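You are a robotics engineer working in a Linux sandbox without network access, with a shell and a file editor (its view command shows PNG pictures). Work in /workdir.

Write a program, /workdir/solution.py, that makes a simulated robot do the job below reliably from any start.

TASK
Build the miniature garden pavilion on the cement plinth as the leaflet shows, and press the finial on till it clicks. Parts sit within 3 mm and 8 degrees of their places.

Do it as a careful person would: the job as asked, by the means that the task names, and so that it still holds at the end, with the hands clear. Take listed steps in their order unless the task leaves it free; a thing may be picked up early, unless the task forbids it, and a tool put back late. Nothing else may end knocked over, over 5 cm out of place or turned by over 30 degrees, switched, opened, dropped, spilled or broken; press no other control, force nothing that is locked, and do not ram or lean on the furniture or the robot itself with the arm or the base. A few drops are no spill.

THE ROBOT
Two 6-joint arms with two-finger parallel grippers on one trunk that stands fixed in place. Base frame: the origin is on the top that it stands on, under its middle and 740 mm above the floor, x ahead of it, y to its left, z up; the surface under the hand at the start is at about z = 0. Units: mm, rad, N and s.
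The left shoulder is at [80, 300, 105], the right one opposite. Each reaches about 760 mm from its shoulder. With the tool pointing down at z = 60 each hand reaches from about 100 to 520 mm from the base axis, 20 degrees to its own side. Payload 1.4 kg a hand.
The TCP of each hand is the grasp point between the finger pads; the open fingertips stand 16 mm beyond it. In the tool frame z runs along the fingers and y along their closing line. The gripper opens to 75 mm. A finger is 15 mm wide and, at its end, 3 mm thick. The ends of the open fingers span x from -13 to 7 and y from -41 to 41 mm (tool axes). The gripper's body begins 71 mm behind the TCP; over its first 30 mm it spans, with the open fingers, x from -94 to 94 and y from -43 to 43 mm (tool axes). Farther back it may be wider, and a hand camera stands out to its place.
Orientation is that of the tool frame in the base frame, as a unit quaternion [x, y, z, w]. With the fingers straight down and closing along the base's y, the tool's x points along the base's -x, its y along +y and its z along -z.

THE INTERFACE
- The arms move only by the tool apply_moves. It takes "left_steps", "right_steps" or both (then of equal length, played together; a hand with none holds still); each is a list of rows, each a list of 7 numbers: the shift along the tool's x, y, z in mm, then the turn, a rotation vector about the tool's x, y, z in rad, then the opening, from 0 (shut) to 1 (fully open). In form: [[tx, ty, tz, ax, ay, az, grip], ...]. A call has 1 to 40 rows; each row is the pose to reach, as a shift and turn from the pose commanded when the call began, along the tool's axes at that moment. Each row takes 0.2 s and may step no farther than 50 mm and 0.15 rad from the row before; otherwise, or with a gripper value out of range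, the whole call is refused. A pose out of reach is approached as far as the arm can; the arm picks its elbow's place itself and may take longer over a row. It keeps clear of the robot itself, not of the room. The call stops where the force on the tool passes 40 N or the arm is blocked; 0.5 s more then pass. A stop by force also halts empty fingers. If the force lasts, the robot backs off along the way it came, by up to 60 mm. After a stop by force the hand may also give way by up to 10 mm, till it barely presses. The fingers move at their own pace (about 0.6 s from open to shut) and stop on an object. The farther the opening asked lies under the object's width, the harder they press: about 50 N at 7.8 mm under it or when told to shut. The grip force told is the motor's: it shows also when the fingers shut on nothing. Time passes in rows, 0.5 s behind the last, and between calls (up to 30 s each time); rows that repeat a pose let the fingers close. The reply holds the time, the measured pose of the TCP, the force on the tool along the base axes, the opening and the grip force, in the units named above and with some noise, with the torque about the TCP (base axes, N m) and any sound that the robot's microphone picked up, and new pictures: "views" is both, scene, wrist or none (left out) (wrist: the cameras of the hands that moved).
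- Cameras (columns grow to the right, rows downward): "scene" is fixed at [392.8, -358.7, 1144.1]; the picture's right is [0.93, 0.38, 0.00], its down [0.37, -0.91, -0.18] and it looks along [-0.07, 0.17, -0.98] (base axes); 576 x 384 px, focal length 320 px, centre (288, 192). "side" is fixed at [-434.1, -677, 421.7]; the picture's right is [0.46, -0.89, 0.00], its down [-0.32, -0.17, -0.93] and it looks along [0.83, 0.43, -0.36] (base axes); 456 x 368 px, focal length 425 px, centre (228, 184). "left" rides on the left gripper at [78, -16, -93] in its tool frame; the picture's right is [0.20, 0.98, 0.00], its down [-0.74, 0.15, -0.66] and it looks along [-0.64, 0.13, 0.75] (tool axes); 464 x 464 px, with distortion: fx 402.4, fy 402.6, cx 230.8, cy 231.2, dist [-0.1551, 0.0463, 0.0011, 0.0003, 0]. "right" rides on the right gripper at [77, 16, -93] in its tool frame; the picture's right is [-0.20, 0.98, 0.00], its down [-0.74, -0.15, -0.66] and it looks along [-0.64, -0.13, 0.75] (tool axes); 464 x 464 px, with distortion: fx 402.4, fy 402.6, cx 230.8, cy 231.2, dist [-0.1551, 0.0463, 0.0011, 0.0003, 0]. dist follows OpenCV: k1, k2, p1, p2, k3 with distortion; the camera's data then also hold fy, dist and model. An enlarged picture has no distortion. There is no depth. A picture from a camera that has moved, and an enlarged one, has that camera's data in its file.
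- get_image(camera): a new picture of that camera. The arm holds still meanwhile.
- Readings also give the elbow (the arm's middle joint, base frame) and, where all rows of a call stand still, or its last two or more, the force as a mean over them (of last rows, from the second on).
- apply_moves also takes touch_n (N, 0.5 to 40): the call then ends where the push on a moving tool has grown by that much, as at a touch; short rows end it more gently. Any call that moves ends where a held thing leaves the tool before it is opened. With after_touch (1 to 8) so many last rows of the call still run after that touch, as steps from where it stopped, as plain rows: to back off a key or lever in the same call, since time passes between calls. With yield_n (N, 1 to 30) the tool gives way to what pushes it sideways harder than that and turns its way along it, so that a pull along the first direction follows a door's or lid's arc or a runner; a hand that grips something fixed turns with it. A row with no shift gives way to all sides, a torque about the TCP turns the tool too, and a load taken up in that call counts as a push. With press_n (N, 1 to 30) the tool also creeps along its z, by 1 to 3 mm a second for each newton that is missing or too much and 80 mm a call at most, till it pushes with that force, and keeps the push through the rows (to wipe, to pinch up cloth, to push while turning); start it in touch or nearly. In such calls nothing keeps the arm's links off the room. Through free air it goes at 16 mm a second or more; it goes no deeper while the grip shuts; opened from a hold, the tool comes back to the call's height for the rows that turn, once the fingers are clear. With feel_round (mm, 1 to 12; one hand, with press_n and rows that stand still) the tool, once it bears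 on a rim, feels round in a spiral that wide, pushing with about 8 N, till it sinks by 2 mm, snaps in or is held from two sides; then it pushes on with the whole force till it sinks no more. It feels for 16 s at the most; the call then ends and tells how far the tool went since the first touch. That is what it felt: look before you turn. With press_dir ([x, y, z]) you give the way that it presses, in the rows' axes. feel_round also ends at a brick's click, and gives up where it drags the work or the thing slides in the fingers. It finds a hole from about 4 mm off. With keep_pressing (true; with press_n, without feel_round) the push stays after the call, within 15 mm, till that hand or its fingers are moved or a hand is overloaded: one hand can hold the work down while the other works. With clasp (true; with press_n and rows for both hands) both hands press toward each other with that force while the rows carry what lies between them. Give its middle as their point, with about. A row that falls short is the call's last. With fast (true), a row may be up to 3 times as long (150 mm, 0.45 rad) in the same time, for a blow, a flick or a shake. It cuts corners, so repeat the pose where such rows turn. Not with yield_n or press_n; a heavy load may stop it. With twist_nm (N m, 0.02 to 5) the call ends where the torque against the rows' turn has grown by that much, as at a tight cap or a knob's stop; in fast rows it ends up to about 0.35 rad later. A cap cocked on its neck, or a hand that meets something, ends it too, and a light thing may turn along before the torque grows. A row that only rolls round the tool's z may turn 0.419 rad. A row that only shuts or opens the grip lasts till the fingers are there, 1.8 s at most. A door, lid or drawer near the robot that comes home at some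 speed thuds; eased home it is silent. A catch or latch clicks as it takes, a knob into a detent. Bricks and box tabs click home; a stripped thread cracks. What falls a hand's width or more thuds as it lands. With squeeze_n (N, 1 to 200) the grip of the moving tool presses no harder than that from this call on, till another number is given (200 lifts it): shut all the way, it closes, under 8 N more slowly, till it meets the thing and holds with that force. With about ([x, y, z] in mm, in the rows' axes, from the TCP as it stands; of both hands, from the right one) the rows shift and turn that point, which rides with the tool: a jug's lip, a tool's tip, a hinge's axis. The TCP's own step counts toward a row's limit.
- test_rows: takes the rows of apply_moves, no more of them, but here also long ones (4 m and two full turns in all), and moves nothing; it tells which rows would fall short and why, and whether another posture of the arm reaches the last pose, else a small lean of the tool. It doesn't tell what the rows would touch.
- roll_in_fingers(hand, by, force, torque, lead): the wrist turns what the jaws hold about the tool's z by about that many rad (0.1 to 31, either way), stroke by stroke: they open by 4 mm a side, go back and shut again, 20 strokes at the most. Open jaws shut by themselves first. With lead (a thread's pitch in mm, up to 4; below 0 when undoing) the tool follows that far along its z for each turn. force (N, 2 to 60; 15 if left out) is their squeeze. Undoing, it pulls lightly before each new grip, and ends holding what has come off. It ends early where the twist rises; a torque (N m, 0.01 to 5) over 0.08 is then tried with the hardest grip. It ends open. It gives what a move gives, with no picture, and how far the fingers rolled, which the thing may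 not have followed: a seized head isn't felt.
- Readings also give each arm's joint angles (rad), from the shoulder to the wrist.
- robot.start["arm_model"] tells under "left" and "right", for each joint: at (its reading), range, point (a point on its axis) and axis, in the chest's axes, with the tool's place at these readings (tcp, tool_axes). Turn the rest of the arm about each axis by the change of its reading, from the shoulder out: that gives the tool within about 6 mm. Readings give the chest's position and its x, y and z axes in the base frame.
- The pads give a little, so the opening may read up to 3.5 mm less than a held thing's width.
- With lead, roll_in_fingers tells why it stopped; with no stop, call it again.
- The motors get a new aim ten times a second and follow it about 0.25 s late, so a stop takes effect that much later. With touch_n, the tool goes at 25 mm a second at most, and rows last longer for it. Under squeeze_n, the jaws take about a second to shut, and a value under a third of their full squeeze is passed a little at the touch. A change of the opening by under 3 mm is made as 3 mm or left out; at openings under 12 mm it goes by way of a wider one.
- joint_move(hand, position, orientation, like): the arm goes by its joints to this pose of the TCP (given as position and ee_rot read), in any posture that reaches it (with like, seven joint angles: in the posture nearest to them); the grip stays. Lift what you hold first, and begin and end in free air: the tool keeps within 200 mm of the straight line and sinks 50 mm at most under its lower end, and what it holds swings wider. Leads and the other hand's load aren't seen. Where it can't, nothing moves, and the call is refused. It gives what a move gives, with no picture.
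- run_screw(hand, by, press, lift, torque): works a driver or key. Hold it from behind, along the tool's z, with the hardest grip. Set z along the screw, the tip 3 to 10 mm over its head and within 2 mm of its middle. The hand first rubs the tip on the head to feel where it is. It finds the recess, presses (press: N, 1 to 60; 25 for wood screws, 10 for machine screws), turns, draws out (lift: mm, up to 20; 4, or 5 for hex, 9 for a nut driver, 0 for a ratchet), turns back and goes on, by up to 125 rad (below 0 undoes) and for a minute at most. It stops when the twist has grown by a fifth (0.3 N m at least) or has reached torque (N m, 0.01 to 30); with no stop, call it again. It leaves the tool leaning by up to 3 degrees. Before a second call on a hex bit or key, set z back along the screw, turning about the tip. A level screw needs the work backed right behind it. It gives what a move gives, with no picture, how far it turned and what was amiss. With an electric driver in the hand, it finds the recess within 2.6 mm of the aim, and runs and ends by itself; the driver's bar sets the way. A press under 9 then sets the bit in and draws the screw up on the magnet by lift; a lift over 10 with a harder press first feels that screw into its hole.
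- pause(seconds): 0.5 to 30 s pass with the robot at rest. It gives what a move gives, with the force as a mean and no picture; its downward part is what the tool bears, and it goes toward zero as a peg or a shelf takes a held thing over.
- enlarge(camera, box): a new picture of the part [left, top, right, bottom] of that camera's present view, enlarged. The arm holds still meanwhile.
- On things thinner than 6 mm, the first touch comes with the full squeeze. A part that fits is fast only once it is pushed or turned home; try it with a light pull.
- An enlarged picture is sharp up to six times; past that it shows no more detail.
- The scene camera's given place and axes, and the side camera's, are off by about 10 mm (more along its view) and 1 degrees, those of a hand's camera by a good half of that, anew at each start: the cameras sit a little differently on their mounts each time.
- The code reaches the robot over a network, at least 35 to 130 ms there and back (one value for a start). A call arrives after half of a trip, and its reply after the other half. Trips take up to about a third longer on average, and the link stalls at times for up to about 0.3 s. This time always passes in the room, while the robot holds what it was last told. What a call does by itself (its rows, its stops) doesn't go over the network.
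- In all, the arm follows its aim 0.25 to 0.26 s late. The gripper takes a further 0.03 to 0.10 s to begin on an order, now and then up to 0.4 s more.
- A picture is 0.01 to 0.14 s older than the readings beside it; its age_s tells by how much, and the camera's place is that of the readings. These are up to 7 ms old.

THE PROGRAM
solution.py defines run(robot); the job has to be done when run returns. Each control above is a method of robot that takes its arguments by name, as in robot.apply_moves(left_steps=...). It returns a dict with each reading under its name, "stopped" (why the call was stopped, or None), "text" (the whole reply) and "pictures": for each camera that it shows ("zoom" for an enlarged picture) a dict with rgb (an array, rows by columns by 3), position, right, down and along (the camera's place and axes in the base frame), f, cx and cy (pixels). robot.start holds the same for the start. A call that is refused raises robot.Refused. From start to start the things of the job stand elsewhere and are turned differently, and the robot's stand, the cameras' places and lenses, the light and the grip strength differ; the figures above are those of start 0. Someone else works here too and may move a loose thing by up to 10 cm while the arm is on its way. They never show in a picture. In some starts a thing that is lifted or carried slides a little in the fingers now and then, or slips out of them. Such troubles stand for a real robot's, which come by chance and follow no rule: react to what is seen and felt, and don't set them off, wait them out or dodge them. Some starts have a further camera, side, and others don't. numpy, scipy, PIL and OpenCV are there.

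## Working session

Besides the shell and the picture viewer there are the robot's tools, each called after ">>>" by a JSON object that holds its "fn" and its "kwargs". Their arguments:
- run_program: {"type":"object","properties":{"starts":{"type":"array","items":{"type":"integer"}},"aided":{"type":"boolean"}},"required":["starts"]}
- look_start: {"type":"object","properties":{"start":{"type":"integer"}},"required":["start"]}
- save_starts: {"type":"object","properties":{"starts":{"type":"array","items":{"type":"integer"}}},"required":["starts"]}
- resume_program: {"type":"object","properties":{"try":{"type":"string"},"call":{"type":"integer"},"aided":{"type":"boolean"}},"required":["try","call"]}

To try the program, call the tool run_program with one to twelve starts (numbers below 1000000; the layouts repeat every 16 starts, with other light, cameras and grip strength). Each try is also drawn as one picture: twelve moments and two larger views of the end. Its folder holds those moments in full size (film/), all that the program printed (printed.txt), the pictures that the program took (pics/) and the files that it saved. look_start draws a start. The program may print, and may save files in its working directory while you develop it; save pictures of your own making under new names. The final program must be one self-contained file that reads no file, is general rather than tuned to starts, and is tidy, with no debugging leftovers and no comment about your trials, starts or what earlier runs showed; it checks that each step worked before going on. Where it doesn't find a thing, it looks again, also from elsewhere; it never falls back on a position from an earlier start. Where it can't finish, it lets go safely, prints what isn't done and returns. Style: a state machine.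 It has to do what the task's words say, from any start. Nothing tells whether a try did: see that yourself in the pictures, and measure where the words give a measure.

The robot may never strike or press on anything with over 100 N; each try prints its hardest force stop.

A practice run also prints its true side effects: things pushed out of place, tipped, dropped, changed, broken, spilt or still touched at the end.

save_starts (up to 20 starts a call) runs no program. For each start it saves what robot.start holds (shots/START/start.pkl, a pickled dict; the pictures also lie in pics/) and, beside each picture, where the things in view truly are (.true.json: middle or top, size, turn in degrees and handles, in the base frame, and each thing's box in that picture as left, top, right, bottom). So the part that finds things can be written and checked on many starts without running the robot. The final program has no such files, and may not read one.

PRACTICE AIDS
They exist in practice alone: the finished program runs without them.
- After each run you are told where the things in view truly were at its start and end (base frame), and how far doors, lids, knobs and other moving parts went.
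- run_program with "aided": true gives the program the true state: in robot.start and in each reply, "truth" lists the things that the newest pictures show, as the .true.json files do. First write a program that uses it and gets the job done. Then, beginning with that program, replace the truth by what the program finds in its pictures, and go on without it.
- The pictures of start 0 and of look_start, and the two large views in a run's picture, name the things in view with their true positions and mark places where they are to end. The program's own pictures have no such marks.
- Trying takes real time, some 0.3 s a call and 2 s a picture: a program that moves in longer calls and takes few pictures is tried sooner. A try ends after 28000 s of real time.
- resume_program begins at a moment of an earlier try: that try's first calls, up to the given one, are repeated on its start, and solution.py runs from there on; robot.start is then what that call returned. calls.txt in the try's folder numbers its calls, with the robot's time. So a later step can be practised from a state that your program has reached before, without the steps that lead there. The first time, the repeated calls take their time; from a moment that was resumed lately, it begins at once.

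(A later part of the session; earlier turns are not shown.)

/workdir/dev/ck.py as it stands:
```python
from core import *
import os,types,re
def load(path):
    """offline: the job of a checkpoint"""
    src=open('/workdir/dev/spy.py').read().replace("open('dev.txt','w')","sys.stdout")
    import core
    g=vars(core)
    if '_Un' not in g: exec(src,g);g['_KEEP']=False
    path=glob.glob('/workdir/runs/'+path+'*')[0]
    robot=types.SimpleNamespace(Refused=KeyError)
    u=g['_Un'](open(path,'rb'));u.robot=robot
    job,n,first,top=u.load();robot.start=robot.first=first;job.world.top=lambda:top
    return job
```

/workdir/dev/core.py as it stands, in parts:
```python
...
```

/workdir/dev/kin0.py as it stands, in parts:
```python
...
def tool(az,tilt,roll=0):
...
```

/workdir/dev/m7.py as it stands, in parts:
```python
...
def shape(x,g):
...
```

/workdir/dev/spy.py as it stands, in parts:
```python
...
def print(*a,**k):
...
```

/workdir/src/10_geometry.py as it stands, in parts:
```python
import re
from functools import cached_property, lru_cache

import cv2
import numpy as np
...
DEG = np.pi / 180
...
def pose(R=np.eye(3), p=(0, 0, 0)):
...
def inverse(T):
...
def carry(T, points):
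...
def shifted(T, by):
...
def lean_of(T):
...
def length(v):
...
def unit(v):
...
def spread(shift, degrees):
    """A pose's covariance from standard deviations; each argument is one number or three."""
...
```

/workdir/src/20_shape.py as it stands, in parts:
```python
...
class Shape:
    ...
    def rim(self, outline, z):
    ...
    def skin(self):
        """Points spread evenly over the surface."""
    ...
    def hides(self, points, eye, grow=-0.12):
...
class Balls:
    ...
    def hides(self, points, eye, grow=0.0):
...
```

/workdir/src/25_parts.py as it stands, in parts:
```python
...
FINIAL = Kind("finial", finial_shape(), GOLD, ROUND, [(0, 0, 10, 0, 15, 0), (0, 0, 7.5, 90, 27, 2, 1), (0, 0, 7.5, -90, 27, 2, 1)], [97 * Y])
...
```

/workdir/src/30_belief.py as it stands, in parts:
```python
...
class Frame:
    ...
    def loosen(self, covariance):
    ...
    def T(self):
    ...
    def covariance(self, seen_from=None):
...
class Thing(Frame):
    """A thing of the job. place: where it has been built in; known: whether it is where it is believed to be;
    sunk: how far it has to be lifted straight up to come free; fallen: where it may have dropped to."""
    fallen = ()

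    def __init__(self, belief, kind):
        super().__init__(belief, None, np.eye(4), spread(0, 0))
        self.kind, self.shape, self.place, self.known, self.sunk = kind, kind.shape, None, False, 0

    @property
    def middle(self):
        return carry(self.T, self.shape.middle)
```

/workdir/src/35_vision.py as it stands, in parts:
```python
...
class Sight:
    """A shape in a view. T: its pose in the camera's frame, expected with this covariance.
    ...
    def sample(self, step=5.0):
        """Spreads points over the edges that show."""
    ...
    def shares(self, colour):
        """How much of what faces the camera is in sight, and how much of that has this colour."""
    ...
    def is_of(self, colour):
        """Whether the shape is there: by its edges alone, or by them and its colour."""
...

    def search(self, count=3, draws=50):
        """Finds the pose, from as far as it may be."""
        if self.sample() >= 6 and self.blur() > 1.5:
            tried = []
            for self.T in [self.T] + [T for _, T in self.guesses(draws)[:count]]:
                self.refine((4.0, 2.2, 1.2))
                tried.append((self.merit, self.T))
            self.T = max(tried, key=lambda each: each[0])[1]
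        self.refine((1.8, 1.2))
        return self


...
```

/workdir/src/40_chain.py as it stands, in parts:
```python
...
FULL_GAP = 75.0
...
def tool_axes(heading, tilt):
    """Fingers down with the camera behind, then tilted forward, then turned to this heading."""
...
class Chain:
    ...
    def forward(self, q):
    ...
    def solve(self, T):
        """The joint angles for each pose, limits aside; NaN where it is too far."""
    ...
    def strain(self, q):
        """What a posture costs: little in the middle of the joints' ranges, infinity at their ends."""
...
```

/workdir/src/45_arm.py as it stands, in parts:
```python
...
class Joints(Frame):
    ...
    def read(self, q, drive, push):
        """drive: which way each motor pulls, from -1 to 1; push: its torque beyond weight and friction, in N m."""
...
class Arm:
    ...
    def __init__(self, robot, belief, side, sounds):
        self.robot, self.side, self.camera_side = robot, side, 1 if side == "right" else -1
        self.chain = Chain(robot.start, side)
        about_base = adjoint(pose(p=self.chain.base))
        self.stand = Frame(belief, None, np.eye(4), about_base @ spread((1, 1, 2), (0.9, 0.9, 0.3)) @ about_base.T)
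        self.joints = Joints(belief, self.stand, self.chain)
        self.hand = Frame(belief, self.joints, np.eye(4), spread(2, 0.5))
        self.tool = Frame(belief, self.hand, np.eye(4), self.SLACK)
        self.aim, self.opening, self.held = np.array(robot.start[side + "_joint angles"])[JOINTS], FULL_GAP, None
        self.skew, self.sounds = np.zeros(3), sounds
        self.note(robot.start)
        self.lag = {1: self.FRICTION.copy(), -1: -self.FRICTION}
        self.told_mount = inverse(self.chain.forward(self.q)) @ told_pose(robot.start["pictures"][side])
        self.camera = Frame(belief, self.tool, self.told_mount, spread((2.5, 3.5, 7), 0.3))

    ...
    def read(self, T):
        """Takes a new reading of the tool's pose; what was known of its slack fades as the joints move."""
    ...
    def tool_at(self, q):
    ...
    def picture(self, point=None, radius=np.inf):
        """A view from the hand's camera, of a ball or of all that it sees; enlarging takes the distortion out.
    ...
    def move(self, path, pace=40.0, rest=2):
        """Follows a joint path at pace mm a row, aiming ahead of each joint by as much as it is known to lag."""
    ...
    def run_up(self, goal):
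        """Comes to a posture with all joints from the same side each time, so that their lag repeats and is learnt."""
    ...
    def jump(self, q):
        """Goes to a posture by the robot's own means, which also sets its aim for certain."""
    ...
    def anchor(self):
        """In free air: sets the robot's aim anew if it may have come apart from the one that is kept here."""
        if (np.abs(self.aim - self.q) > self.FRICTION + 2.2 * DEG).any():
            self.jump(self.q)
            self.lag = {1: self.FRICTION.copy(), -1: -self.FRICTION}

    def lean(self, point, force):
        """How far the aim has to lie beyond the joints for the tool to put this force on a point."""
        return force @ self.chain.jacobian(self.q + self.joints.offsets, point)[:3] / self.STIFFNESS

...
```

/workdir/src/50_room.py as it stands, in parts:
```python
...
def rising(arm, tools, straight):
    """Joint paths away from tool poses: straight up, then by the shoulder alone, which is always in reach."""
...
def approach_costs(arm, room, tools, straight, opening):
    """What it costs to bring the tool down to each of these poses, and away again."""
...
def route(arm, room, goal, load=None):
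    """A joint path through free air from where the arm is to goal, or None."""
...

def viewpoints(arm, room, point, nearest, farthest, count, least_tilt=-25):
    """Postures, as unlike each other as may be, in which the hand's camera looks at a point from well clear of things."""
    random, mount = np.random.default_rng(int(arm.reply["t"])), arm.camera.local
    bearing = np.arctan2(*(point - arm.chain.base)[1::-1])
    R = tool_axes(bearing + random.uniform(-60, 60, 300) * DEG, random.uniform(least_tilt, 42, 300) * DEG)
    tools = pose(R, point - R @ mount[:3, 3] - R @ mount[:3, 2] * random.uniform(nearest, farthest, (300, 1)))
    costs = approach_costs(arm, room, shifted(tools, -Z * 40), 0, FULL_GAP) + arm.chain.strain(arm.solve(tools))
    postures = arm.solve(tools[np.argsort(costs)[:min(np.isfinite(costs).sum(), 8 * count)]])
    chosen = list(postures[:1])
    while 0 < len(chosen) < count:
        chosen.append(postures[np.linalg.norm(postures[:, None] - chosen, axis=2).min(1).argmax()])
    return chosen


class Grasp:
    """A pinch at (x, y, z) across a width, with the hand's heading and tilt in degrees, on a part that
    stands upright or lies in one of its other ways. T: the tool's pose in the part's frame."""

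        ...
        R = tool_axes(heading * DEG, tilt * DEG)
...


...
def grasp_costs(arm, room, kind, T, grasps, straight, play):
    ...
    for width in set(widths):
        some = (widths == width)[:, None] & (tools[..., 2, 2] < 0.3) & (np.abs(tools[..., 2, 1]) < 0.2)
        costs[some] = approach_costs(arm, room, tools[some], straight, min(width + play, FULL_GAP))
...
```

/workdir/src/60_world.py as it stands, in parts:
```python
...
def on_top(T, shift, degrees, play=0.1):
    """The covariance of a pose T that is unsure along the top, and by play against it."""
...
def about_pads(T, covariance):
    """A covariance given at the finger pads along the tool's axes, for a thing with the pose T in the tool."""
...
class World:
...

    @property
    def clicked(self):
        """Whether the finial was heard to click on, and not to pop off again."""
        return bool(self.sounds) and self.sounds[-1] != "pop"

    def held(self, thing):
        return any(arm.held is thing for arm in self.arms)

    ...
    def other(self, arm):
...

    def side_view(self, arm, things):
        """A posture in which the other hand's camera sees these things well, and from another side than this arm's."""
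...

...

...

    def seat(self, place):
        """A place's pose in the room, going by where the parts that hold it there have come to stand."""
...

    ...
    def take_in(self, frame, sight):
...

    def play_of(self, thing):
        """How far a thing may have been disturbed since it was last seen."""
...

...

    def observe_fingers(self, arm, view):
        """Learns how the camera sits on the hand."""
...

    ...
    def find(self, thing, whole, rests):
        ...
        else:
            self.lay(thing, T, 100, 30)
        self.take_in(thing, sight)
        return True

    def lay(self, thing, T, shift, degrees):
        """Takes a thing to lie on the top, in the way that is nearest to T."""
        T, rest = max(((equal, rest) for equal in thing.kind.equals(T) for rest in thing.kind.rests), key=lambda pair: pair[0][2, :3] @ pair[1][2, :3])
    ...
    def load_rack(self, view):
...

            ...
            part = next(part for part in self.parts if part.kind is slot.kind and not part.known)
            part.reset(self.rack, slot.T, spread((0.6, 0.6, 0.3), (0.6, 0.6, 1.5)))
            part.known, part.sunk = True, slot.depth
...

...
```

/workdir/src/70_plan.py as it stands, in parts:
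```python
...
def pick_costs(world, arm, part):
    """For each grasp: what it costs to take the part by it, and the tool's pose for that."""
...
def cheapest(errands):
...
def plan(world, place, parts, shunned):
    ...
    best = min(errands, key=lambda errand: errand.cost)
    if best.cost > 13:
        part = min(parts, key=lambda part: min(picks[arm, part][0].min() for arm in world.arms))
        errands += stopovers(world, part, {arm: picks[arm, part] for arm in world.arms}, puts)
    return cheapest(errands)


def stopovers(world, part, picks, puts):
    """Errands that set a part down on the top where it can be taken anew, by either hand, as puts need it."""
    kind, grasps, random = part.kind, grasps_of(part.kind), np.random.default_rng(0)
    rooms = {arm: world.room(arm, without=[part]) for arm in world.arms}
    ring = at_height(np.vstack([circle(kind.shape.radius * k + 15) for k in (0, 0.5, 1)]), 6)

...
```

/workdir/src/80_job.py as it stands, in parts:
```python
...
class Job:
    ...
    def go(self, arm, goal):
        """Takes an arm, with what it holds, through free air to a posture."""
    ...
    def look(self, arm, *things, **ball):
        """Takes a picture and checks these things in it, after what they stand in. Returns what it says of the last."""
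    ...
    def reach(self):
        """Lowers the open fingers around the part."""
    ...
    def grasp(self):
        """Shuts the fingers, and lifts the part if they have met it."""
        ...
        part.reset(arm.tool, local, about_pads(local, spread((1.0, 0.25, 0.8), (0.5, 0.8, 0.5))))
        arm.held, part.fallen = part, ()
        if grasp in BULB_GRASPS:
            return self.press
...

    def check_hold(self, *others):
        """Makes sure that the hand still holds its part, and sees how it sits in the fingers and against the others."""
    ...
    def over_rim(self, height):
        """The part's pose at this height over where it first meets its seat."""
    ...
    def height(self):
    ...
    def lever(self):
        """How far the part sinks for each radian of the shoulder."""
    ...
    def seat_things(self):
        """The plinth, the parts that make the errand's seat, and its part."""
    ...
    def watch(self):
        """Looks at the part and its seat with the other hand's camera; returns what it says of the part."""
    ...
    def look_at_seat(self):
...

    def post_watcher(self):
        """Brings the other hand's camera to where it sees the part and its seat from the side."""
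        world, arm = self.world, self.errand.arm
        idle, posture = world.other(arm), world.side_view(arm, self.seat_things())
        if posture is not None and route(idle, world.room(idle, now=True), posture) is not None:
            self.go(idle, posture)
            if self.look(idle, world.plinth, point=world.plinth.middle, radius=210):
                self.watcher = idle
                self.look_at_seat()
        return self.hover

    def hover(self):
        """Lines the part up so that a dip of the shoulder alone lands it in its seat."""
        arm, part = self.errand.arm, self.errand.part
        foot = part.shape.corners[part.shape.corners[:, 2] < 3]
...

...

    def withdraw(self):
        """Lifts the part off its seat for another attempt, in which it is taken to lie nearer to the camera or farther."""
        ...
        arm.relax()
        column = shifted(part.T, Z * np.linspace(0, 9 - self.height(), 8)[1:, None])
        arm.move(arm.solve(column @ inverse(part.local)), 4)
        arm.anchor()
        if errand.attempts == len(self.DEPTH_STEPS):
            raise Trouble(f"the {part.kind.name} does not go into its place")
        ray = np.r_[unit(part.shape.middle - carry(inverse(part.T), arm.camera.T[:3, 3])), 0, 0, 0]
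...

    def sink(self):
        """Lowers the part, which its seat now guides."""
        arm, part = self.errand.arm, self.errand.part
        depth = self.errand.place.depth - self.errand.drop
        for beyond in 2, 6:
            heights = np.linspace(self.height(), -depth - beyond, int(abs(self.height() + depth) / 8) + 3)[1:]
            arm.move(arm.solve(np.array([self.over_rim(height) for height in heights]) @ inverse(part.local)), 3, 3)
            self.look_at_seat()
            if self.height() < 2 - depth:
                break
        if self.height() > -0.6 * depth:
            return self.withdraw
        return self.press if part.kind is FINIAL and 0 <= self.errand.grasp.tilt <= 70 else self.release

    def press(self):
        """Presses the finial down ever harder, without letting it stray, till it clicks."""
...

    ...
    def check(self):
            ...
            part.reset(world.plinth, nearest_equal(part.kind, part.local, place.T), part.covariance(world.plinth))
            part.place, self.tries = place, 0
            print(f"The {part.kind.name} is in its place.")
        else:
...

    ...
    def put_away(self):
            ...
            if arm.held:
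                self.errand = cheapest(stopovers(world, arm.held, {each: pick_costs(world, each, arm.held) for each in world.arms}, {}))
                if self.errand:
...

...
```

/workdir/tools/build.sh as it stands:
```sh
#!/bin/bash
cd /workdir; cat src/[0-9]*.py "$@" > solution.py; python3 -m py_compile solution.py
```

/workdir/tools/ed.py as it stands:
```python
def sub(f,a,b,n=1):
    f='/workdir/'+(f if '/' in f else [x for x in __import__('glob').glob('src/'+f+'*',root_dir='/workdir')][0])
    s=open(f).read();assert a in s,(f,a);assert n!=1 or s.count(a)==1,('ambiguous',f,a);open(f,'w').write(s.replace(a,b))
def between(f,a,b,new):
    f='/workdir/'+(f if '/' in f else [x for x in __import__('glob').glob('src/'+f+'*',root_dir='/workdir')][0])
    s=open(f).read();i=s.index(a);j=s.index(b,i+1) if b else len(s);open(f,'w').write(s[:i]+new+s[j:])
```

```bash
cd /workdir; n=$(grep -n "errand step" runs/029_start55/dev.txt | sed -n 1p | cut -d: -f1); tail -n +$n runs/029_start55/dev.txt | sed 's/  */ /g' | cut -c1-130 | grep -v "picture moved\|leaflet\| roof\|finial\|beam\|runup (\|plinth m\|holder m" | head -110
```

```text
 53 errand step block left tilt 30 hold (0.0 7.0 15.5) cost 7.9 drop 0 place (0.0 -87.2 7.0)
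 53 [pick] t=91 call=42
 53 grip 68 68.0
 55 v19 step block m0.78 n146 s6 (2.6 -1.9 0.6 -0.1 -0.2 0.4)
 56 v19 step block m0.82 n152 s1 (0.0 -1.2 0.8 -0.2 0.1 0.1)
 56 find step block True (217.7 16.2 10.0) yaw -163 lean 0
 57 v20 step block m0.79 n170 s3 (0.3 -0.1 0.9 -0.1 -0.0 0.0)
 58 v21 step block m0.80 n169 s1 (-0.1 0.0 0.3 -0.1 0.0 0.0)
 58 around (-0.3 0.1 -1.1 -0.0 -0.1 -0.2) runups 0
 59 grip 0 45.1
 61 v22 step block m0.66 n155 s1 (-0.2 -0.5 0.1 -0.5 0.0 -0.2)
 61 [bring] t=110 call=53
 64 v23 step block m0.60 n155 s1 (0.3 -1.1 -0.2 -4.3 -0.8 0.0)
 66 v24 step block m0.57 n155 s0 (0.1 -0.3 0.1 -0.0 -0.0 -0.1)
 72 v26 step block m0.54 n98 s7 (-0.3 -0.0 -0.9 0.5 0.3 0.5)
 73 v27 step block False m0.58 n156 (0.95 0.07)
 73 watcher (-202 -359 70) own (-125 0 46)
 75 v28 step block False m0.66 n99 (0.63 0.14)
 76 v29 step block m0.56 n156 s2 (0.1 -0.4 0.3 0.0 0.0 0.1)
 78 v30 step block m0.64 n99 s1 (0.2 0.3 0.4 0.1 0.0 0.1)
 79 v31 step block False m0.64 n140 (0.92 0.07)
 82 v32 step block False m0.63 n98 (0.61 0.12)
 82 v33 step block m0.70 n98 s7 (0.3 -0.9 -9.2 -29.3 0.4 1.5)
 90 v34 step block False m0.35 n107 (0.67 0.43)
 91 v35 step block m0.64 n99 s3 (-0.2 1.0 -0.3 -0.6 0.1 -0.3)
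 93 v36 step block False m0.31 n108 (0.71 0.55)
 94 v37 step block m0.71 n95 s3 (0.1 7.3 0.4 -1.3 0.1 1.0)
 97 v38 step block False m0.33 n108 (0.78 0.42)
 98 v39 step block m0.75 n92 s2 (-0.1 3.7 0.4 -0.1 0.1 0.5)
 98 hover ->dip call=86 (0.9 -0.4 4.1 0.0 -0.2 0.1) F(-1.0 3.6 -0.8) runups 6 miss 0.8
 99 lean (-0.0 -0.0 -2.5) lag (-0.2 1.8 -0.5 -0.0 0.0 0.0) tool (326.1 -66.4 48.6) F(-2.0 2.8 3.6)
 100 lean (-0.0 -0.0 -2.5) lag (-0.2 2.3 0.6 0.5 -0.6 0.1) tool (326.3 -67.1 47.8) F(-1.5 3.9 7.3)
 100 lean (-0.0 -0.0 -2.5) lag (-0.1 2.9 1.2 1.7 -0.8 0.2) tool (326.9 -67.7 46.9) F(-0.4 3.4 10.1)
 102 v40 step block False m0.27 n104 (0.79 0.12)
 103 v41 step block m0.71 n66 s0 (-0.1 1.5 0.2 0.2 0.1 0.1)
 103 dip ->withdraw call=92 (4.4 0.6 -0.7 -1.4 0.1 -1.1) F(0.7 1.1 12.0) 
 106 v42 step block False m0.24 n108 (0.85 0.45)
 107 v43 step block m0.73 n93 s1 (0.0 2.3 0.3 0.1 0.0 -0.0)
 110 v44 step block False m0.37 n102 (0.80 0.36)
 111 v45 step block m0.75 n91 s0 (-0.1 1.2 0.1 -0.0 -0.0 0.3)
 114 v46 step block False m0.34 n100 (0.80 0.39)
 115 v47 step block m0.72 n92 s0 (-0.0 1.1 0.1 -0.0 -0.0 0.2)
 115 hover ->dip call=105 (1.5 0.2 4.0 0.1 -0.8 0.1) F(-1.0 3.2 -0.6) runups 2 miss 0.8
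 116 lean (-0.0 -0.0 -2.5) lag (-0.3 1.9 -0.4 -0.1 0.0 -0.2) tool (324.0 -67.0 48.8) F(-2.3 2.4 4.0)
 116 lean (-0.0 -0.0 -2.5) lag (-0.1 2.5 0.3 1.4 -0.0 0.1) tool (325.4 -67.5 47.4) F(-1.3 3.1 7.1)
 117 lean (-0.0 -0.0 -2.5) lag (-0.1 2.9 1.3 2.1 -0.5 0.3) tool (325.2 -68.9 46.8) F(-2.8 3.6 10.3)
 118 v48 step block False m0.24 n106 (0.78 0.35)
 119 v49 step block m0.73 n92 s1 (0.0 1.3 0.2 0.0 0.0 -0.0)
 119 dip ->withdraw call=111 (5.9 1.0 -0.0 -1.1 -0.1 -1.4) F(0.4 3.3 12.8) 
 122 v50 step block False m0.25 n102 (0.84 0.38)
 123 v51 step block m0.73 n92 s1 (-0.0 2.5 0.3 0.0 -0.0 -0.1)
 126 v52 step block False m0.35 n101 (0.80 0.39)
 128 v53 step block m0.72 n92 s1 (-0.1 2.0 0.2 -0.0 -0.0 0.1)
 131 v54 step block False m0.32 n108 (0.87 0.40)
 132 v55 step block m0.72 n93 s0 (-0.1 1.5 0.1 -0.0 -0.0 0.1)
 134 v56 step block False m0.34 n103 (0.82 0.50)
 136 v57 step block m0.75 n92 s0 (-0.1 1.2 0.1 -0.0 -0.0 0.1)
 138 v58 step block False m0.34 n109 (0.87 0.46)
 139 v59 step block m0.73 n93 s0 (-0.0 1.0 0.1 -0.0 0.0 0.1)
 139 hover ->dip call=132 (1.6 0.9 4.9 0.3 -0.8 -0.1) F(-2.9 3.0 2.2) runups 4 miss 0.9
 140 lean (-0.0 -0.0 -2.5) lag (-0.4 2.1 -0.2 0.2 0.1 0.1) tool (324.4 -67.5 49.0) F(-2.6 4.2 4.6)
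 140 lean (-0.0 -0.0 -2.5) lag (-0.3 2.8 0.4 1.5 -0.4 0.2) tool (324.7 -67.4 48.7) F(-1.6 3.7 7.8)
 141 lean (-0.0 -0.0 -2.5) lag (-0.1 3.4 0.9 2.9 -0.3 0.4) tool (325.8 -68.2 47.4) F(-1.2 2.1 10.0)
 143 v60 step block False m0.25 n106 (0.88 0.50)
 144 v61 step block m0.71 n93 s1 (-0.0 1.4 0.2 -0.0 0.0 0.0)
 144 dip ->withdraw call=138 (5.9 2.3 0.2 -1.1 -0.4 -1.6) F(0.2 2.3 12.9) 
 147 v62 step block False m0.31 n42 (0.44 0.27)
 148 v63 step block m0.75 n90 s1 (0.1 -2.0 -0.2 0.0 -0.0 -0.0)
 151 v64 step block False m0.27 n117 (0.94 0.20)
 152 v65 step block m0.74 n90 s1 (0.0 -1.8 -0.2 -0.0 -0.0 0.1)
 155 v66 step block False m0.21 n113 (0.92 0.49)
 156 v67 step block m0.75 n90 s0 (0.0 -1.4 -0.1 -0.0 -0.0 0.1)
 159 v68 step block False m0.36 n110 (0.98 0.15)
 160 v69 step block m0.74 n92 s1 (0.0 -1.3 -0.1 -0.0 -0.0 0.1)
 162 v70 step block False m0.24 n103 (0.88 0.39)
 163 v71 step block m0.75 n93 s0 (0.0 -1.1 -0.1 -0.0 -0.0 0.1)
 166 v72 step block False m0.22 n104 (0.86 0.44)
 167 v73 step block m0.75 n92 s0 (0.0 -0.9 -0.1 -0.0 -0.0 0.0)
 169 v74 step block False m0.28 n104 (0.87 0.40)
 170 v75 step block m0.74 n92 s0 (0.0 -0.8 -0.1 -0.0 -0.0 0.1)
 172 v76 step block False m0.24 n106 (0.90 0.47)
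 173 v77 step block m0.75 n92 s0 (0.0 -0.6 -0.1 -0.0 -0.0 0.1)
 175 v78 step block False m0.28 n115 (0.98 0.48)
 176 v79 step block m0.75 n93 s0 (0.0 -0.6 -0.1 -0.0 -0.0 0.1)
 178 v80 step block False m0.32 n110 (0.87 0.41)
 179 v81 step block m0.74 n93 s0 (-0.0 -0.5 -0.1 -0.0 -0.0 0.1)
 182 v82 step block False m0.29 n104 (0.88 0.49)
 183 v83 step block m0.75 n93 s0 (-0.0 -0.5 -0.1 -0.0 -0.0 0.1)
 183 hover ->dip call=183 (3.2 0.4 5.6 0.3 -1.4 -0.0) F(-2.7 3.7 4.1) runups 10 miss 2.1
 184 lean (-0.0 -0.0 -2.5) lag (-0.6 3.0 0.2 0.4 1.1 0.4) tool (322.4 -68.4 49.6) F(-3.8 4.2 10.3)
 184 lean (-0.0 -0.0 -2.5) lag (-0.5 3.5 1.1 1.4 0.8 0.6) tool (322.7 -69.3 48.2) F(-3.0 4.2 12.4)
 185 lean (-0.0 -0.0 -2.5) lag (-0.5 4.2 1.7 2.7 0.1 0.7) tool (322.8 -69.6 48.2) F(-3.3 4.8 15.4)
 186 v84 step block False m0.22 n104 (0.86 0.39)
 187 v85 step block m0.75 n91 s0 (0.0 -0.3 -0.0 -0.0 0.0 0.0)
 187 dip ->withdraw call=189 (7.3 1.6 1.3 -0.9 -0.8 -1.6) F(-1.6 4.8 17.6) 
 192 v86 step block False m0.27 n73 (0.69 0.16)
 192 v87 step block m0.71 n93 s2 (-0.1 3.5 0.4 0.0 0.0 0.0)
 196 v88 step block False m0.35 n105 (0.84 0.49)
 196 v89 step block m0.72 n93 s2 (-0.1 2.9 0.3 -0.0 0.0 0.1)
 199 v90 step block False m0.35 n102 (0.78 0.48)
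 200 v91 step block m0.73 n94 s2 (-0.0 2.4 0.2 -0.0 0.0 0.1)
 203 v92 step block False m0.35 n104 (0.82 0.49)
 204 v93 step block m0.73 n92 s1 (-0.0 2.0 0.2 -0.0 0.0 0.1)
 207 v94 step block False m0.34 n109 (0.87 0.52)
 208 v95 step block m0.73 n92 s1 (-0.0 1.6 0.2 -0.0 -0.0 0.1)
 208 hover ->dip call=211 (1.6 1.1 5.5 0.4 -0.9 -0.0) F(-4.1 4.8 4.6) runups 4 miss 0.8
 209 lean (-0.0 -0.0 -2.5) lag (-0.8 3.2 0.3 0.0 1.1 0.4) tool (325.7 -67.0 49.5) F(-4.4 4.4 10.2)
 210 lean (-0.0 -0.0 -2.5) lag (-0.7 3.8 1.1 1.0 0.6 0.5) tool (326.1 -67.1 49.3) F(-3.3 5.0 12.6)
 211 lean (-0.0 -0.0 -2.5) lag (-0.6 4.2 2.0 2.0 0.4 0.5) tool (326.4 -68.3 47.6) F(-2.2 4.2 16.4)
 212 v96 step block False m0.25 n102 (0.84 0.52)
```

```bash
cd /workdir/runs/029_start55; python3 ../../tools/mont.py 3 480 v022.jpg v024.jpg v031.jpg v033.jpg v032.jpg v039.jpg
```

```text
(no output)
```

View /workdir/view/m.png

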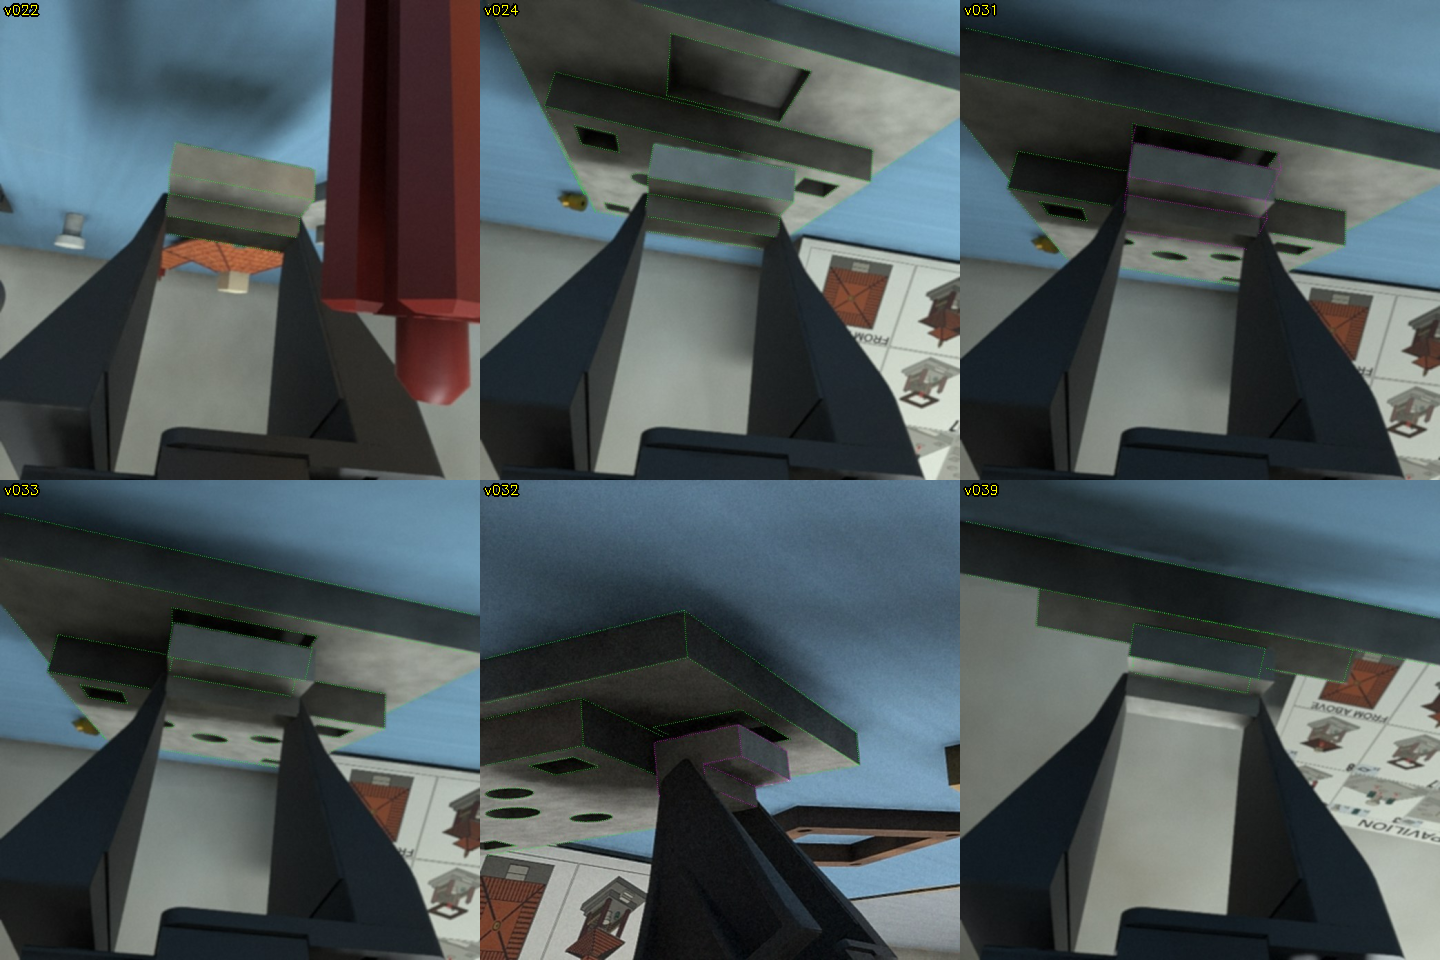

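```bash
cd /workdir; for r in runs/029_* runs/028_*; do echo $r $(grep -c "watcher None" $r/dev.txt) $(grep -c "  watcher" $r/dev.txt); done; ls runs/029_start54 | grep ck04; cd dev; cat > t_w.py <<'E'
from ck import *
j=load('029_start54/ck0462');w=j.world;arm=j.errand.arm;part=j.errand.part;idle=w.other(arm)
q=rising(arm, j.over_rim(5) @ inverse(part.local), 5)[0];arm.aim=q;arm.read(arm.chain.forward(q))
print((arm.q/DEG).round(),(idle.q/DEG).round(),part.middle,arm.tool.T[:3,3],arm.camera.T[:3,3])
for apart in 185,150,130:
  for t in range(3):
    idle.reply=dict(idle.reply,t=t)
    room=w.room(idle,now=True);room.apart=apart
    v=viewpoints(idle,room,part.middle,300,700,16,5)
    print(apart,len(v),sum(route(idle,w.room(idle,now=True),q) is not None for q in v))
q=w.side_view(arm,j.seat_things());print(q/DEG,(idle.tool_at(q)@idle.camera.local)[:3,3]-part.middle,route(idle,w.room(idle,now=True),q) is not None)
E
python3 t_w.py
```

```text
runs/029_start48 0 7
runs/029_start54 4 9
runs/029_start55 0 1
runs/029_start59 0 15
runs/028_start13 4 16
runs/028_start42 1 15
ck0415_bring.pkl
ck0444_check.pkl
ck0445_choose.pkl
ck0445_pick.pkl
ck0462_bring.pkl
[ 59.  17.  72.  68. 112.  48.] [  2. -56. 140. -52.  91.  -2.] [310.54394028  -7.72908855 149.75840702] [304.70728216  -7.60245575 182.33458086] [183.33494912 -20.96959011 225.18908894]
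185 0 0
185 0 0
185 0 0
150 16 16
150 16 16
150 0 0
130 16 14
130 16 14
130 16 15Traceback (most recent call last):
  File "/workdir/dev/t_w.py", line 11, in <module>
    q=w.side_view(arm,j.seat_things());print(q/DEG,(idle.tool_at(q)@idle.camera.local)[:3,3]-part.middle,route(idle,w.room(idle,now=True),q) is not None)
                                             ~^~~~
TypeError: unsupported operand type(s) for /: 'NoneType' and 'float'
```

```bash
cd /workdir; for r in runs/029_start59 runs/029_start48 runs/029_start54 runs/028_start13 runs/028_start42; do echo $r; grep -B9 " sink ->" $r/dev.txt | grep -E "False| sink ->" | sed 's/  */ /g' | cut -c1-90 | grep -A1 False | head -12; done; grep -h "dip ->" runs/029_start{48,54,59}/dev.txt runs/028*/dev.txt | sed 's/  */ /g; s/call=[0-9]* //' | awk '{print $3,$4,$5,$6,$7,$8,$9,$12}' | awk '{a=$2;gsub(/\(/,"",a);b=$7;gsub(/\)/,"",b); if (sqrt(a*a+$3*$3)>1.6 || sqrt($5*$5+$6*$6)>2 || $1!="->sink") print}'; grep -h "dip ->" runs/029_start{48,54,59}/dev.txt runs/028*/dev.txt | wc -l
```

```text
runs/029_start59
runs/029_start48
runs/029_start54
 458 v207 grooved post False m0.40 n385 (0.54 0.51)
 458 v207 lattice screen False m0.44 n36 (0.43 0.35)
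 461 v208 grooved post False m0.36 n398 (0.61 0.53)
 461 v208 lattice screen False m0.39 n24 (0.66 0.46)
 461 sink ->release call=500 (18.6 -0.6 -73.7 -0.4 -4.4 2.2) F(-0.7 -0.3 13.5) 
runs/028_start13
runs/028_start42
 737 v274 plinth False m0.62 n431 (0.35 0.14)
 738 sink ->release call=662 (-0.2 0.1 -80.1 0.1 0.1 -0.2) F(0.9 -0.4 4.1) 
->sink (-6.6 -0.6 -6.6 0.9 11.0 -1.0) 9.8)
->withdraw (-0.5 -0.7 -0.4 0.1 0.3 -0.7) 7.6)
->withdraw (2.5 -0.2 -0.0 0.1 0.1 0.7) 11.0)
->withdraw (2.4 0.7 0.1 -0.0 0.2 0.7) 10.4)
->withdraw (2.8 0.4 0.0 -0.0 0.3 0.9) 10.9)
->withdraw (1.5 0.3 0.1 -0.3 0.4 0.6) 10.8)
->withdraw (2.0 -0.5 0.0 0.0 0.6 0.7) 11.0)
->withdraw (2.1 1.0 0.2 -0.1 0.3 0.6) 10.0)
->withdraw (1.7 0.2 0.1 -0.1 0.2 0.7) 10.4)
->sink (0.5 -0.0 -7.5 2.5 0.5 0.7) 4.7)
->sink (-1.5 0.2 -13.5 1.3 1.6 0.5) -0.6)
->sink (-1.6 0.7 -7.8 -0.4 0.8 -0.1) 0.3)
->withdraw (-0.7 0.5 1.8 -0.1 -0.8 0.3) 8.1)
->withdraw (0.9 1.2 2.1 0.4 -1.5 0.2) 6.8)
->withdraw (0.2 1.4 2.2 0.2 -0.8 0.8) 8.0)
->withdraw (0.4 0.1 3.3 0.4 -0.9 0.3) 8.4)
73
```

```bash
cd /workdir; for r in runs/029_start{48,54,59} runs/028*; do echo $r; grep -E "errand|dip ->|watcher None" $r/dev.txt | sed 's/  */ /g; s/call=[0-9]* //' | cut -c1-90 | grep -B2 "withdraw" | grep -v "^--" | head -22; done
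```

```text
runs/029_start48
runs/029_start54
runs/029_start59
 517 dip ->sink (0.8 -0.8 -8.9 -0.8 0.5 0.3) F(-2.6 -1.4 -1.0) 
 533 errand low railing right tilt 50 hold (0.0 0.0 25.0) cost 10.0 drop 30 place (50.0 0.
 578 dip ->withdraw (-0.5 -0.7 -0.4 0.1 0.3 -0.7) F(-4.9 1.4 7.6) 
runs/028_start13
 130 dip ->sink (-0.1 -0.7 -4.6 -1.0 -0.0 0.3) F(0.0 -0.6 1.8) 
 144 errand drum stool right tilt 0 hold (0.0 0.0 16.0) cost 6.6 drop 4 place (-29.0 -14.0
 218 dip ->withdraw (2.5 -0.2 -0.0 0.1 0.1 0.7) F(-2.8 0.0 11.0) 
 265 dip ->withdraw (2.4 0.7 0.1 -0.0 0.2 0.7) F(-1.6 -0.3 10.4) 
 314 dip ->withdraw (2.8 0.4 0.0 -0.0 0.3 0.9) F(-1.8 -1.1 10.9) 
 362 dip ->withdraw (1.5 0.3 0.1 -0.3 0.4 0.6) F(-3.1 -1.1 10.8) 
 410 dip ->withdraw (2.0 -0.5 0.0 0.0 0.6 0.7) F(-1.0 -0.4 11.0) 
 459 dip ->withdraw (2.1 1.0 0.2 -0.1 0.3 0.6) F(0.2 -1.1 10.0) 
 490 errand drum stool right tilt 0 hold (0.0 0.0 16.0) cost 14.4 drop 4 place (-29.0 -14.
 534 dip ->withdraw (1.7 0.2 0.1 -0.1 0.2 0.7) F(-2.4 -0.4 10.4) 
runs/028_start42
 865 dip ->sink (-0.7 -0.3 -6.4 -0.9 1.0 -0.0) F(-2.3 0.9 0.8) 
 876 errand finial left tilt 90 hold (0.0 0.0 10.0) cost 8.7 drop 0 place (0.0 0.0 211.5)
 938 dip ->withdraw (-0.7 0.5 1.8 -0.1 -0.8 0.3) F(-1.4 1.4 8.1) 
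 959 dip ->withdraw (0.9 1.2 2.1 0.4 -1.5 0.2) F(-1.5 0.7 6.8) 
 988 dip ->withdraw (0.2 1.4 2.2 0.2 -0.8 0.8) F(-1.8 0.6 8.0) 
1042 dip ->withdraw (0.4 0.1 3.3 0.4 -0.9 0.3) F(-1.2 0.6 8.4) 
```

```bash
cd /workdir; PYTHONPATH=tools python3 - <<'E'
from ed import *
between('60','    def play_of(self, thing):','    def observe_fingers(','''    def doubts(self, thing, view):
        """How a thing may have been disturbed since it was last seen. Each entry: the covariance of that,
        the merit under which the expected pose is doubted, and the merit that another pose has to reach."""
        if self.held(thing):
            play, least = about_pads(thing.local, spread((4, 0.4, 4), (1.5, 7, 1.5))), 0.55 if thing.parent is view.camera.parent else 0.7
            return [(play, 0.8, least), (5 * play, 0.45, max(least, 0.62))]
        if thing.parent is None:
            return [(on_top(thing.T, 8, 5), 0.8, 0.55)]
        if thing.astray:
            return [(spread(3, (5, 5, 15)), 0.8, 0.55)]
        return [(spread((1, 1, 2.5), (2.5, 2.5, 1)), 0.55 if thing.parent is self.rack else 0.75, 0.55)]

    def observe(self, thing, view):
        """Learns from the view. True: the thing is there; False: it is not; None: the view can't tell."""
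        sight, colour = self.sight(thing, view), thing.kind.colour
        if sight.sample() < 14:
            return None
        in_sight, added = sight.shares(colour)[0], spread(0, 0)
        sight.search()
        there = sight.is_of(colour) or sight.merit > 0.47 and len(sight.points) > 80
        for play, enough, least in self.doubts(thing, view):
            if sight.merit < enough:
                wide = Sight(view, thing.shape, sight.expected, thing.covariance(view.camera) + play, sight.beside, sight.before).search()
                if wide.merit > max(sight.merit + 0.12, least) and wide.evidence > sight.evidence and wide.is_of(colour):
                    sight, added, there = wide, play, True
        if there:
            thing.loosen(added)
            self.take_in(thing, sight)
            return True
        return False if in_sight > 0.25 else None

''')
sub('35','''    def search(self, count=3, draws=50):''','''    @property
    def evidence(self):
        """Unlike merit, this does not gain from a pose in which faint edges would be hidden."""
        return (self.support - 0.15) * len(self.points)

    def search(self, count=3, draws=50):''')
sub('30','''    sunk: how far it has to be lifted straight up to come free; fallen: where it may have dropped to."""
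    fallen = ()
''','''    sunk: how far it has to be lifted straight up to come free; fallen: where it may have dropped to;
    astray: whether it was found lying or leaning on the plinth or the holder."""
    fallen, astray = (), False
''')
sub('60','''        else:
            self.lay(thing, T, 100, 30)
        self.take_in(thing, sight)
        return True
''','''        else:
            self.lay(thing, T, 100, 30)
        self.take_in(thing, sight)
        thing.astray = thing.parent is not None
        return True
''')
sub('80','        arm.held, part.fallen = part, ()\n','        arm.held, part.fallen, part.astray = part, (), False\n')
sub('80','            part.place, self.tries = place, 0\n','            part.place, part.astray, self.tries = place, False, 0\n')
sub('60','spread((0.6, 0.6, 0.3), (0.6, 0.6, 1.5))','spread((0.6, 0.6, 0.3), (0.6, 0.6, 0.5))')
sub('50','(np.abs(tools[..., 2, 1]) < 0.2)','(np.abs(tools[..., 2, 1]) < 0.4)')

# watcher
between('50','def viewpoints(','class Grasp:','''def viewpoints(arm, room, point, nearest, farthest, count, aslant=False):
    """Postures, as unlike each other as may be, in which the hand's camera looks at a point from well clear of things.
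    aslant: more from the side than from above, and with the point anywhere in the middle half of the picture."""
    random, mount, n = np.random.default_rng(int(arm.reply["t"])), arm.camera.local, 900 if aslant else 300
    bearing = np.arctan2(*(point - arm.chain.base)[1::-1])
    R = tool_axes(bearing + random.uniform(-1, 1, n) * (95 if aslant else 60) * DEG, random.uniform(-10 if aslant else -25, 42, n) * DEG)
    seen = np.c_[random.uniform(-0.25, 0.25, (n, 2)) * aslant, np.ones(n)] * random.uniform(nearest, farthest, (n, 1))
    tools = pose(R, point - (R @ carry(mount, seen)[..., None])[..., 0])
    costs = approach_costs(arm, room, shifted(tools, -Z * 40), 0, FULL_GAP) + arm.chain.strain(arm.solve(tools))
    postures = arm.solve(tools[np.argsort(costs)[:min(np.isfinite(costs).sum(), 8 * count)]])
    chosen = list(postures[:1])
    while 0 < len(chosen) < min(count, len(postures)):
        chosen.append(postures[np.linalg.norm(postures[:, None] - chosen, axis=2).min(1).argmax()])
    return chosen


''')
between('60','    def side_view(self, arm, things):','    def seat(self, place):','''    def side_views(self, arm, things):
        """Postures in which the other hand's camera sees these things well and from another side than this arm's, the best first."""
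        idle, point = self.other(arm), things[-1].middle
        covers = [(thing.shape, thing.T) for thing in self.things if thing.known] + arm.covers()

        def merit(q):
            eye = (idle.tool_at(q) @ idle.camera.local)[:3, 3]
            shown = 0
            for thing in things:
                points = carry(thing.T, thing.shape.skin[::3])
                hidden = [shape.hides(carry(inverse(T), points), carry(inverse(T), eye)) for shape, T in covers]
                shown += np.sqrt(1 - np.any(hidden, 0).mean()) * (1 if thing is things[-1] else 1 / (len(things) - 1))
            ray = unit(eye - point)
            return 6 * shown - length(eye - point) / 300 - (ray @ unit(arm.camera.T[:3, 3] - point)) ** 2 - ray[2] ** 2

        room = self.room(idle, now=True)
        for room.apart in 185, 150:
            yield from sorted(viewpoints(idle, room, point, 280, 700, 16, aslant=True), key=merit, reverse=True)[:2]

''')
between('80','    def post_watcher(self):','    def hover(self):','''    def post_watcher(self):
        """Brings the other hand's camera to where it sees the part and its seat from the side."""
        world, arm = self.world, self.errand.arm
        idle = world.other(arm)
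        for posture in world.side_views(arm, self.seat_things()):
            if route(idle, world.room(idle, now=True), posture) is not None:
                self.watcher = idle
                self.go(idle, posture)
                if self.look(idle, world.plinth, point=world.plinth.middle, radius=210) and self.watch():
                    break
        self.check_hold(*self.seat_things()[:-1])
        return self.hover

''')
between('80','    def hover(self):','    def withdraw(self):','''    def foot_miss(self, T):
        """How far to the side of its seat the part's foot is at its worst corner, if the part has the pose T."""
        corners = self.errand.part.shape.corners
        foot = corners[corners[:, 2] < 3]
        return np.linalg.norm((carry(T, foot) - carry(self.over_rim(0), foot))[:, :2], axis=1).max()

    def is_guided(self):
        """Whether the part is below the rim of its seat and in line with it."""
        part = self.errand.part
        return self.height() < -2.5 and self.foot_miss(part.T) < 4 and lean_of(inverse(self.over_rim(0)) @ part.T) < 5 * DEG

    def hover(self):
        """Lines the part up so that a dip of the shoulder alone lands it in its seat."""
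        arm, part, held_up = self.errand.arm, self.errand.part, 0
        for attempt in range(10):
            goal = arm.solve(self.over_rim(0) @ inverse(part.local)) - self.DIP * self.HOVER / self.lever()
            arm.run_up(goal)
            held_up = held_up + 1 if arm.tool.T[2, 3] > arm.tool_at(goal)[2, 3] + 3 else 0
            self.look_at_seat()
            if held_up == 3:
                return self.withdraw
            self.miss = self.foot_miss(arm.tool_at(arm.q + self.DIP * self.height() / self.lever()) @ part.local)
            if self.miss < 0.7 + 0.12 * attempt and not held_up:
                break
        return self.dip

    def dip(self):
        """Lowers the part by the shoulder, and leans on it lightly if it stays on the rim."""
        arm, part = self.errand.arm, self.errand.part
        arm.play(np.linspace(arm.aim, arm.aim + self.DIP * (self.height() + self.PLUNGE) / self.lever(), 7)[1:])
        for _ in range(3):
            if 2.5 > self.height() > -3.5:
                arm.play([arm.aim + arm.lean(part.middle, -2.5 * Z)] * 3)
        self.look_at_seat()
        return self.sink if self.is_guided() else self.withdraw

''')
between('80','    def sink(self):','    def press(self):','''    def sink(self):
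        """Lowers the part, which its seat now guides; down a long groove, it looks on the way."""
        arm, part = self.errand.arm, self.errand.part
        depth = self.errand.place.depth - self.errand.drop
        for goal in [stop for stop in (18, 45) if stop < depth - 8] + [depth + 2, depth + 6]:
            heights = np.linspace(self.height(), -goal, int(abs(self.height() + goal) / 8) + 3)[1:]
            arm.move(arm.solve(np.array([self.over_rim(height) for height in heights]) @ inverse(part.local)), 3, 3)
            self.look_at_seat()
            if self.height() < 2 - depth or not self.is_guided():
                break
        if self.height() > -0.6 * depth or not self.is_guided():
            return self.withdraw
        return self.press if part.kind is FINIAL and 0 <= self.errand.grasp.tilt <= 70 else self.release

''')
sub('80','''        arm.move(arm.solve(column @ inverse(part.local)), 4)
        arm.anchor()
''','''        arm.move(arm.solve(column @ inverse(part.local)), 4)
        arm.anchor()
        arm.forget_lag()
''')
sub('80','np.linspace(0, 9 - self.height(), 8)','np.linspace(0, max(12 - self.height(), 6), 8)')
sub('45','''        self.lag = {1: self.FRICTION.copy(), -1: -self.FRICTION}
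        self.told_mount''','''        self.forget_lag()
        self.told_mount''')
sub('45','''            self.jump(self.q)
            self.lag = {1: self.FRICTION.copy(), -1: -self.FRICTION}
''','''            self.jump(self.q)
            self.forget_lag()

    def forget_lag(self):
        self.lag = {1: self.FRICTION.copy(), -1: -self.FRICTION}
''')
sub('70','''    if best.cost > 13:
        part = min(parts, key=lambda part: min(picks[arm, part][0].min() for arm in world.arms))
        errands += stopovers(world, part, {arm: picks[arm, part] for arm in world.arms}, puts)
    return cheapest(errands)
''','''    part = min(parts, key=lambda part: min(picks[arm, part][0].min() for arm in world.arms))
    if best.cost > 13:
        errands += stopovers(world, part, {arm: picks[arm, part] for arm in world.arms}, puts)
    return cheapest(errands) or (plan_set_down(world, part) if world.held(part) else None)


def plan_set_down(world, part):
    """The best errand that gets a held part onto the top, in whatever way."""
    return cheapest(stopovers(world, part, {arm: pick_costs(world, arm, part) for arm in world.arms}, {}))
''')
sub('80','self.errand = cheapest(stopovers(world, arm.held, {each: pick_costs(world, each, arm.held) for each in world.arms}, {}))','self.errand = plan_set_down(world, arm.held)')
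E
tools/build.sh dev/spy.py; cd dev; cat > t_w.py <<'E'
from ck import *
for f in sorted(glob.glob('/workdir/runs/029_start54/ck*bring*')+glob.glob('/workdir/runs/028_start13/ck*bring*')):
    j=load(f[14:]);w=j.world;arm=j.errand.arm;part=j.errand.part;idle=w.other(arm)
    q=rising(arm, j.over_rim(5) @ inverse(part.local), 5)[0];arm.aim=q;arm.read(arm.chain.forward(q));idle.aim=idle.HOME;idle.read(idle.chain.forward(idle.HOME))
    t=time.time();g=w.side_views(arm,j.seat_things());q=next(g,None)
    print(f[20:],part.kind.name,arm.side,q is not None and (((idle.tool_at(q)@idle.camera.local)[:3,3]-part.middle).round(),route(idle,w.room(idle,now=True),q) is not None),(arm.camera.T[:3,3]-part.middle).round(),round(time.time()-t,1))
E
python3 t_w.py | sed 's/array//'
```

```text
art13/ck0049_bring.pkl step block right (([ 68., 359., 196.]), True) [ 44. -25. 141.] 0.2
art13/ck0119_bring.pkl drum stool right (([ 75., 382.,  59.]), True) [-110.   72.   58.] 0.2
art13/ck0175_bring.pkl drum stool right (([-226.,  350.,  164.]), True) [ 33. -80. 116.] 0.2
art13/ck0504_bring.pkl drum stool right (([-46., 472., 115.]), True) [-12. -85. 115.] 0.2
art13/ck0583_bring.pkl miniature table right (([-13., 422., 129.]), True) [-93. -42. 109.] 0.2
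art13/ck0632_bring.pkl grooved post right (([-131.,  369.,   10.]), True) [-112.   40.  103.] 0.2
art13/ck0722_bring.pkl grooved post left (([ -83., -380.,   69.]), True) [-109.    6.   92.] 0.1
art13/ck0776_bring.pkl grooved post right (([113., 443.,  11.]), True) [-124.   43.   79.] 0.2
art13/ck0819_bring.pkl grooved post left (([-362.,    1.,   43.]), False) [  7. 117.  74.] 1.1
art13/ck0860_bring.pkl lattice screen right (([-218.,  280.,  107.]), True) [ -43. -124.   78.] 0.3
art13/ck0922_bring.pkl low railing right (([-102.,  459.,   13.]), True) [-114.   40.   85.] 0.2
art13/ck0995_bring.pkl low railing right (([ 50., 425.,   5.]), True) [-130.   44.   42.] 0.3
art13/ck1052_bring.pkl beam frame left (([-416.,  -44.,   31.]), False) [-97.  55.  71.] 1.1
art13/ck1116_bring.pkl large roof right (([-171.,  386.,   33.]), True) [-123.   43.   73.] 0.1
art13/ck1167_bring.pkl small roof right (([ 43., 436., -49.]), True) [-137.    9.   43.] 0.2
art13/ck1231_bring.pkl finial right False [-37.  -1. 132.] 0.1
art54/ck0093_bring.pkl step block right (([-224.,  339.,  214.]), True) [ -24. -106.   81.] 0.2
art54/ck0134_bring.pkl drum stool right (([ 78., 390., 148.]), True) [-100.  -65.   79.] 0.2
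art54/ck0177_bring.pkl drum stool right (([133., 406., 106.]), True) [-98. -65.  80.] 0.2
art54/ck0219_bring.pkl miniature table right (([175., 384.,  94.]), True) [-98. -66.  89.] 0.2
art54/ck0284_bring.pkl grooved post left (([-224., -328.,  152.]), True) [-14. 116.  99.] 0.1
art54/ck0345_bring.pkl grooved post left (([-308., -219.,   50.]), False) [-14. 101. 118.] 1.1
art54/ck0374_bring.pkl grooved post left (([-120., -298.,   50.]), True) [-14. 116. 100.] 0.9
art54/ck0415_bring.pkl grooved post left (([-369.,  -81.,   50.]), False) [-13. 127.  80.] 1.0
art54/ck0462_bring.pkl lattice screen left (([-107., -330.,   18.]), True) [-127.  -13.   75.] 0.3
```

```bash
cd /workdir; PYTHONPATH=tools python3 - <<'E'
from ed import *
sub('60','''        room = self.room(idle, now=True)
        for room.apart in 185, 150:
            yield from sorted(viewpoints(idle, room, point, 280, 700, 16, aslant=True), key=merit, reverse=True)[:2]
''','''        room, usual = self.room(idle, now=True), self.room(idle, now=True)
        for room.apart in 185, 155, 130:
            postures = sorted(viewpoints(idle, room, point, 280, 700, 16, aslant=True), key=merit, reverse=True)
            yield from (q for q in postures[:6] if route(idle, usual, q) is not None)
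''')
between('80','        for posture in world.side_views(','        self.check_hold(*self.seat_things()[:-1])\n        return self.hover','''        for posture in islice(world.side_views(arm, self.seat_things()), 3):
            self.watcher = idle
            self.go(idle, posture)
            if self.look(idle, world.plinth, point=world.plinth.middle, radius=210) and self.watch():
                break
''')
sub('10','from functools import cached_property, lru_cache\n','from functools import cached_property, lru_cache\nfrom itertools import islice\n')
E
tools/build.sh dev/spy.py; cd dev; python3 t_w.py | sed 's/array//' | grep -E "0819|1052|1231|0345|0415"
```

```text
art13/ck0819_bring.pkl grooved post left (([ -31., -339.,  127.]), True) [  7. 117.  74.] 1.2
art13/ck1052_bring.pkl beam frame left (([-283., -254.,   97.]), True) [-97.  55.  71.] 1.2
art13/ck1231_bring.pkl finial right (([-49., 372.,   3.]), True) [-37.  -1. 132.] 0.2
art54/ck0345_bring.pkl grooved post left (([-148., -342.,  147.]), True) [-14. 101. 118.] 1.1
art54/ck0415_bring.pkl grooved post left (([-154., -313.,  107.]), True) [-13. 127.  80.] 5.5
```

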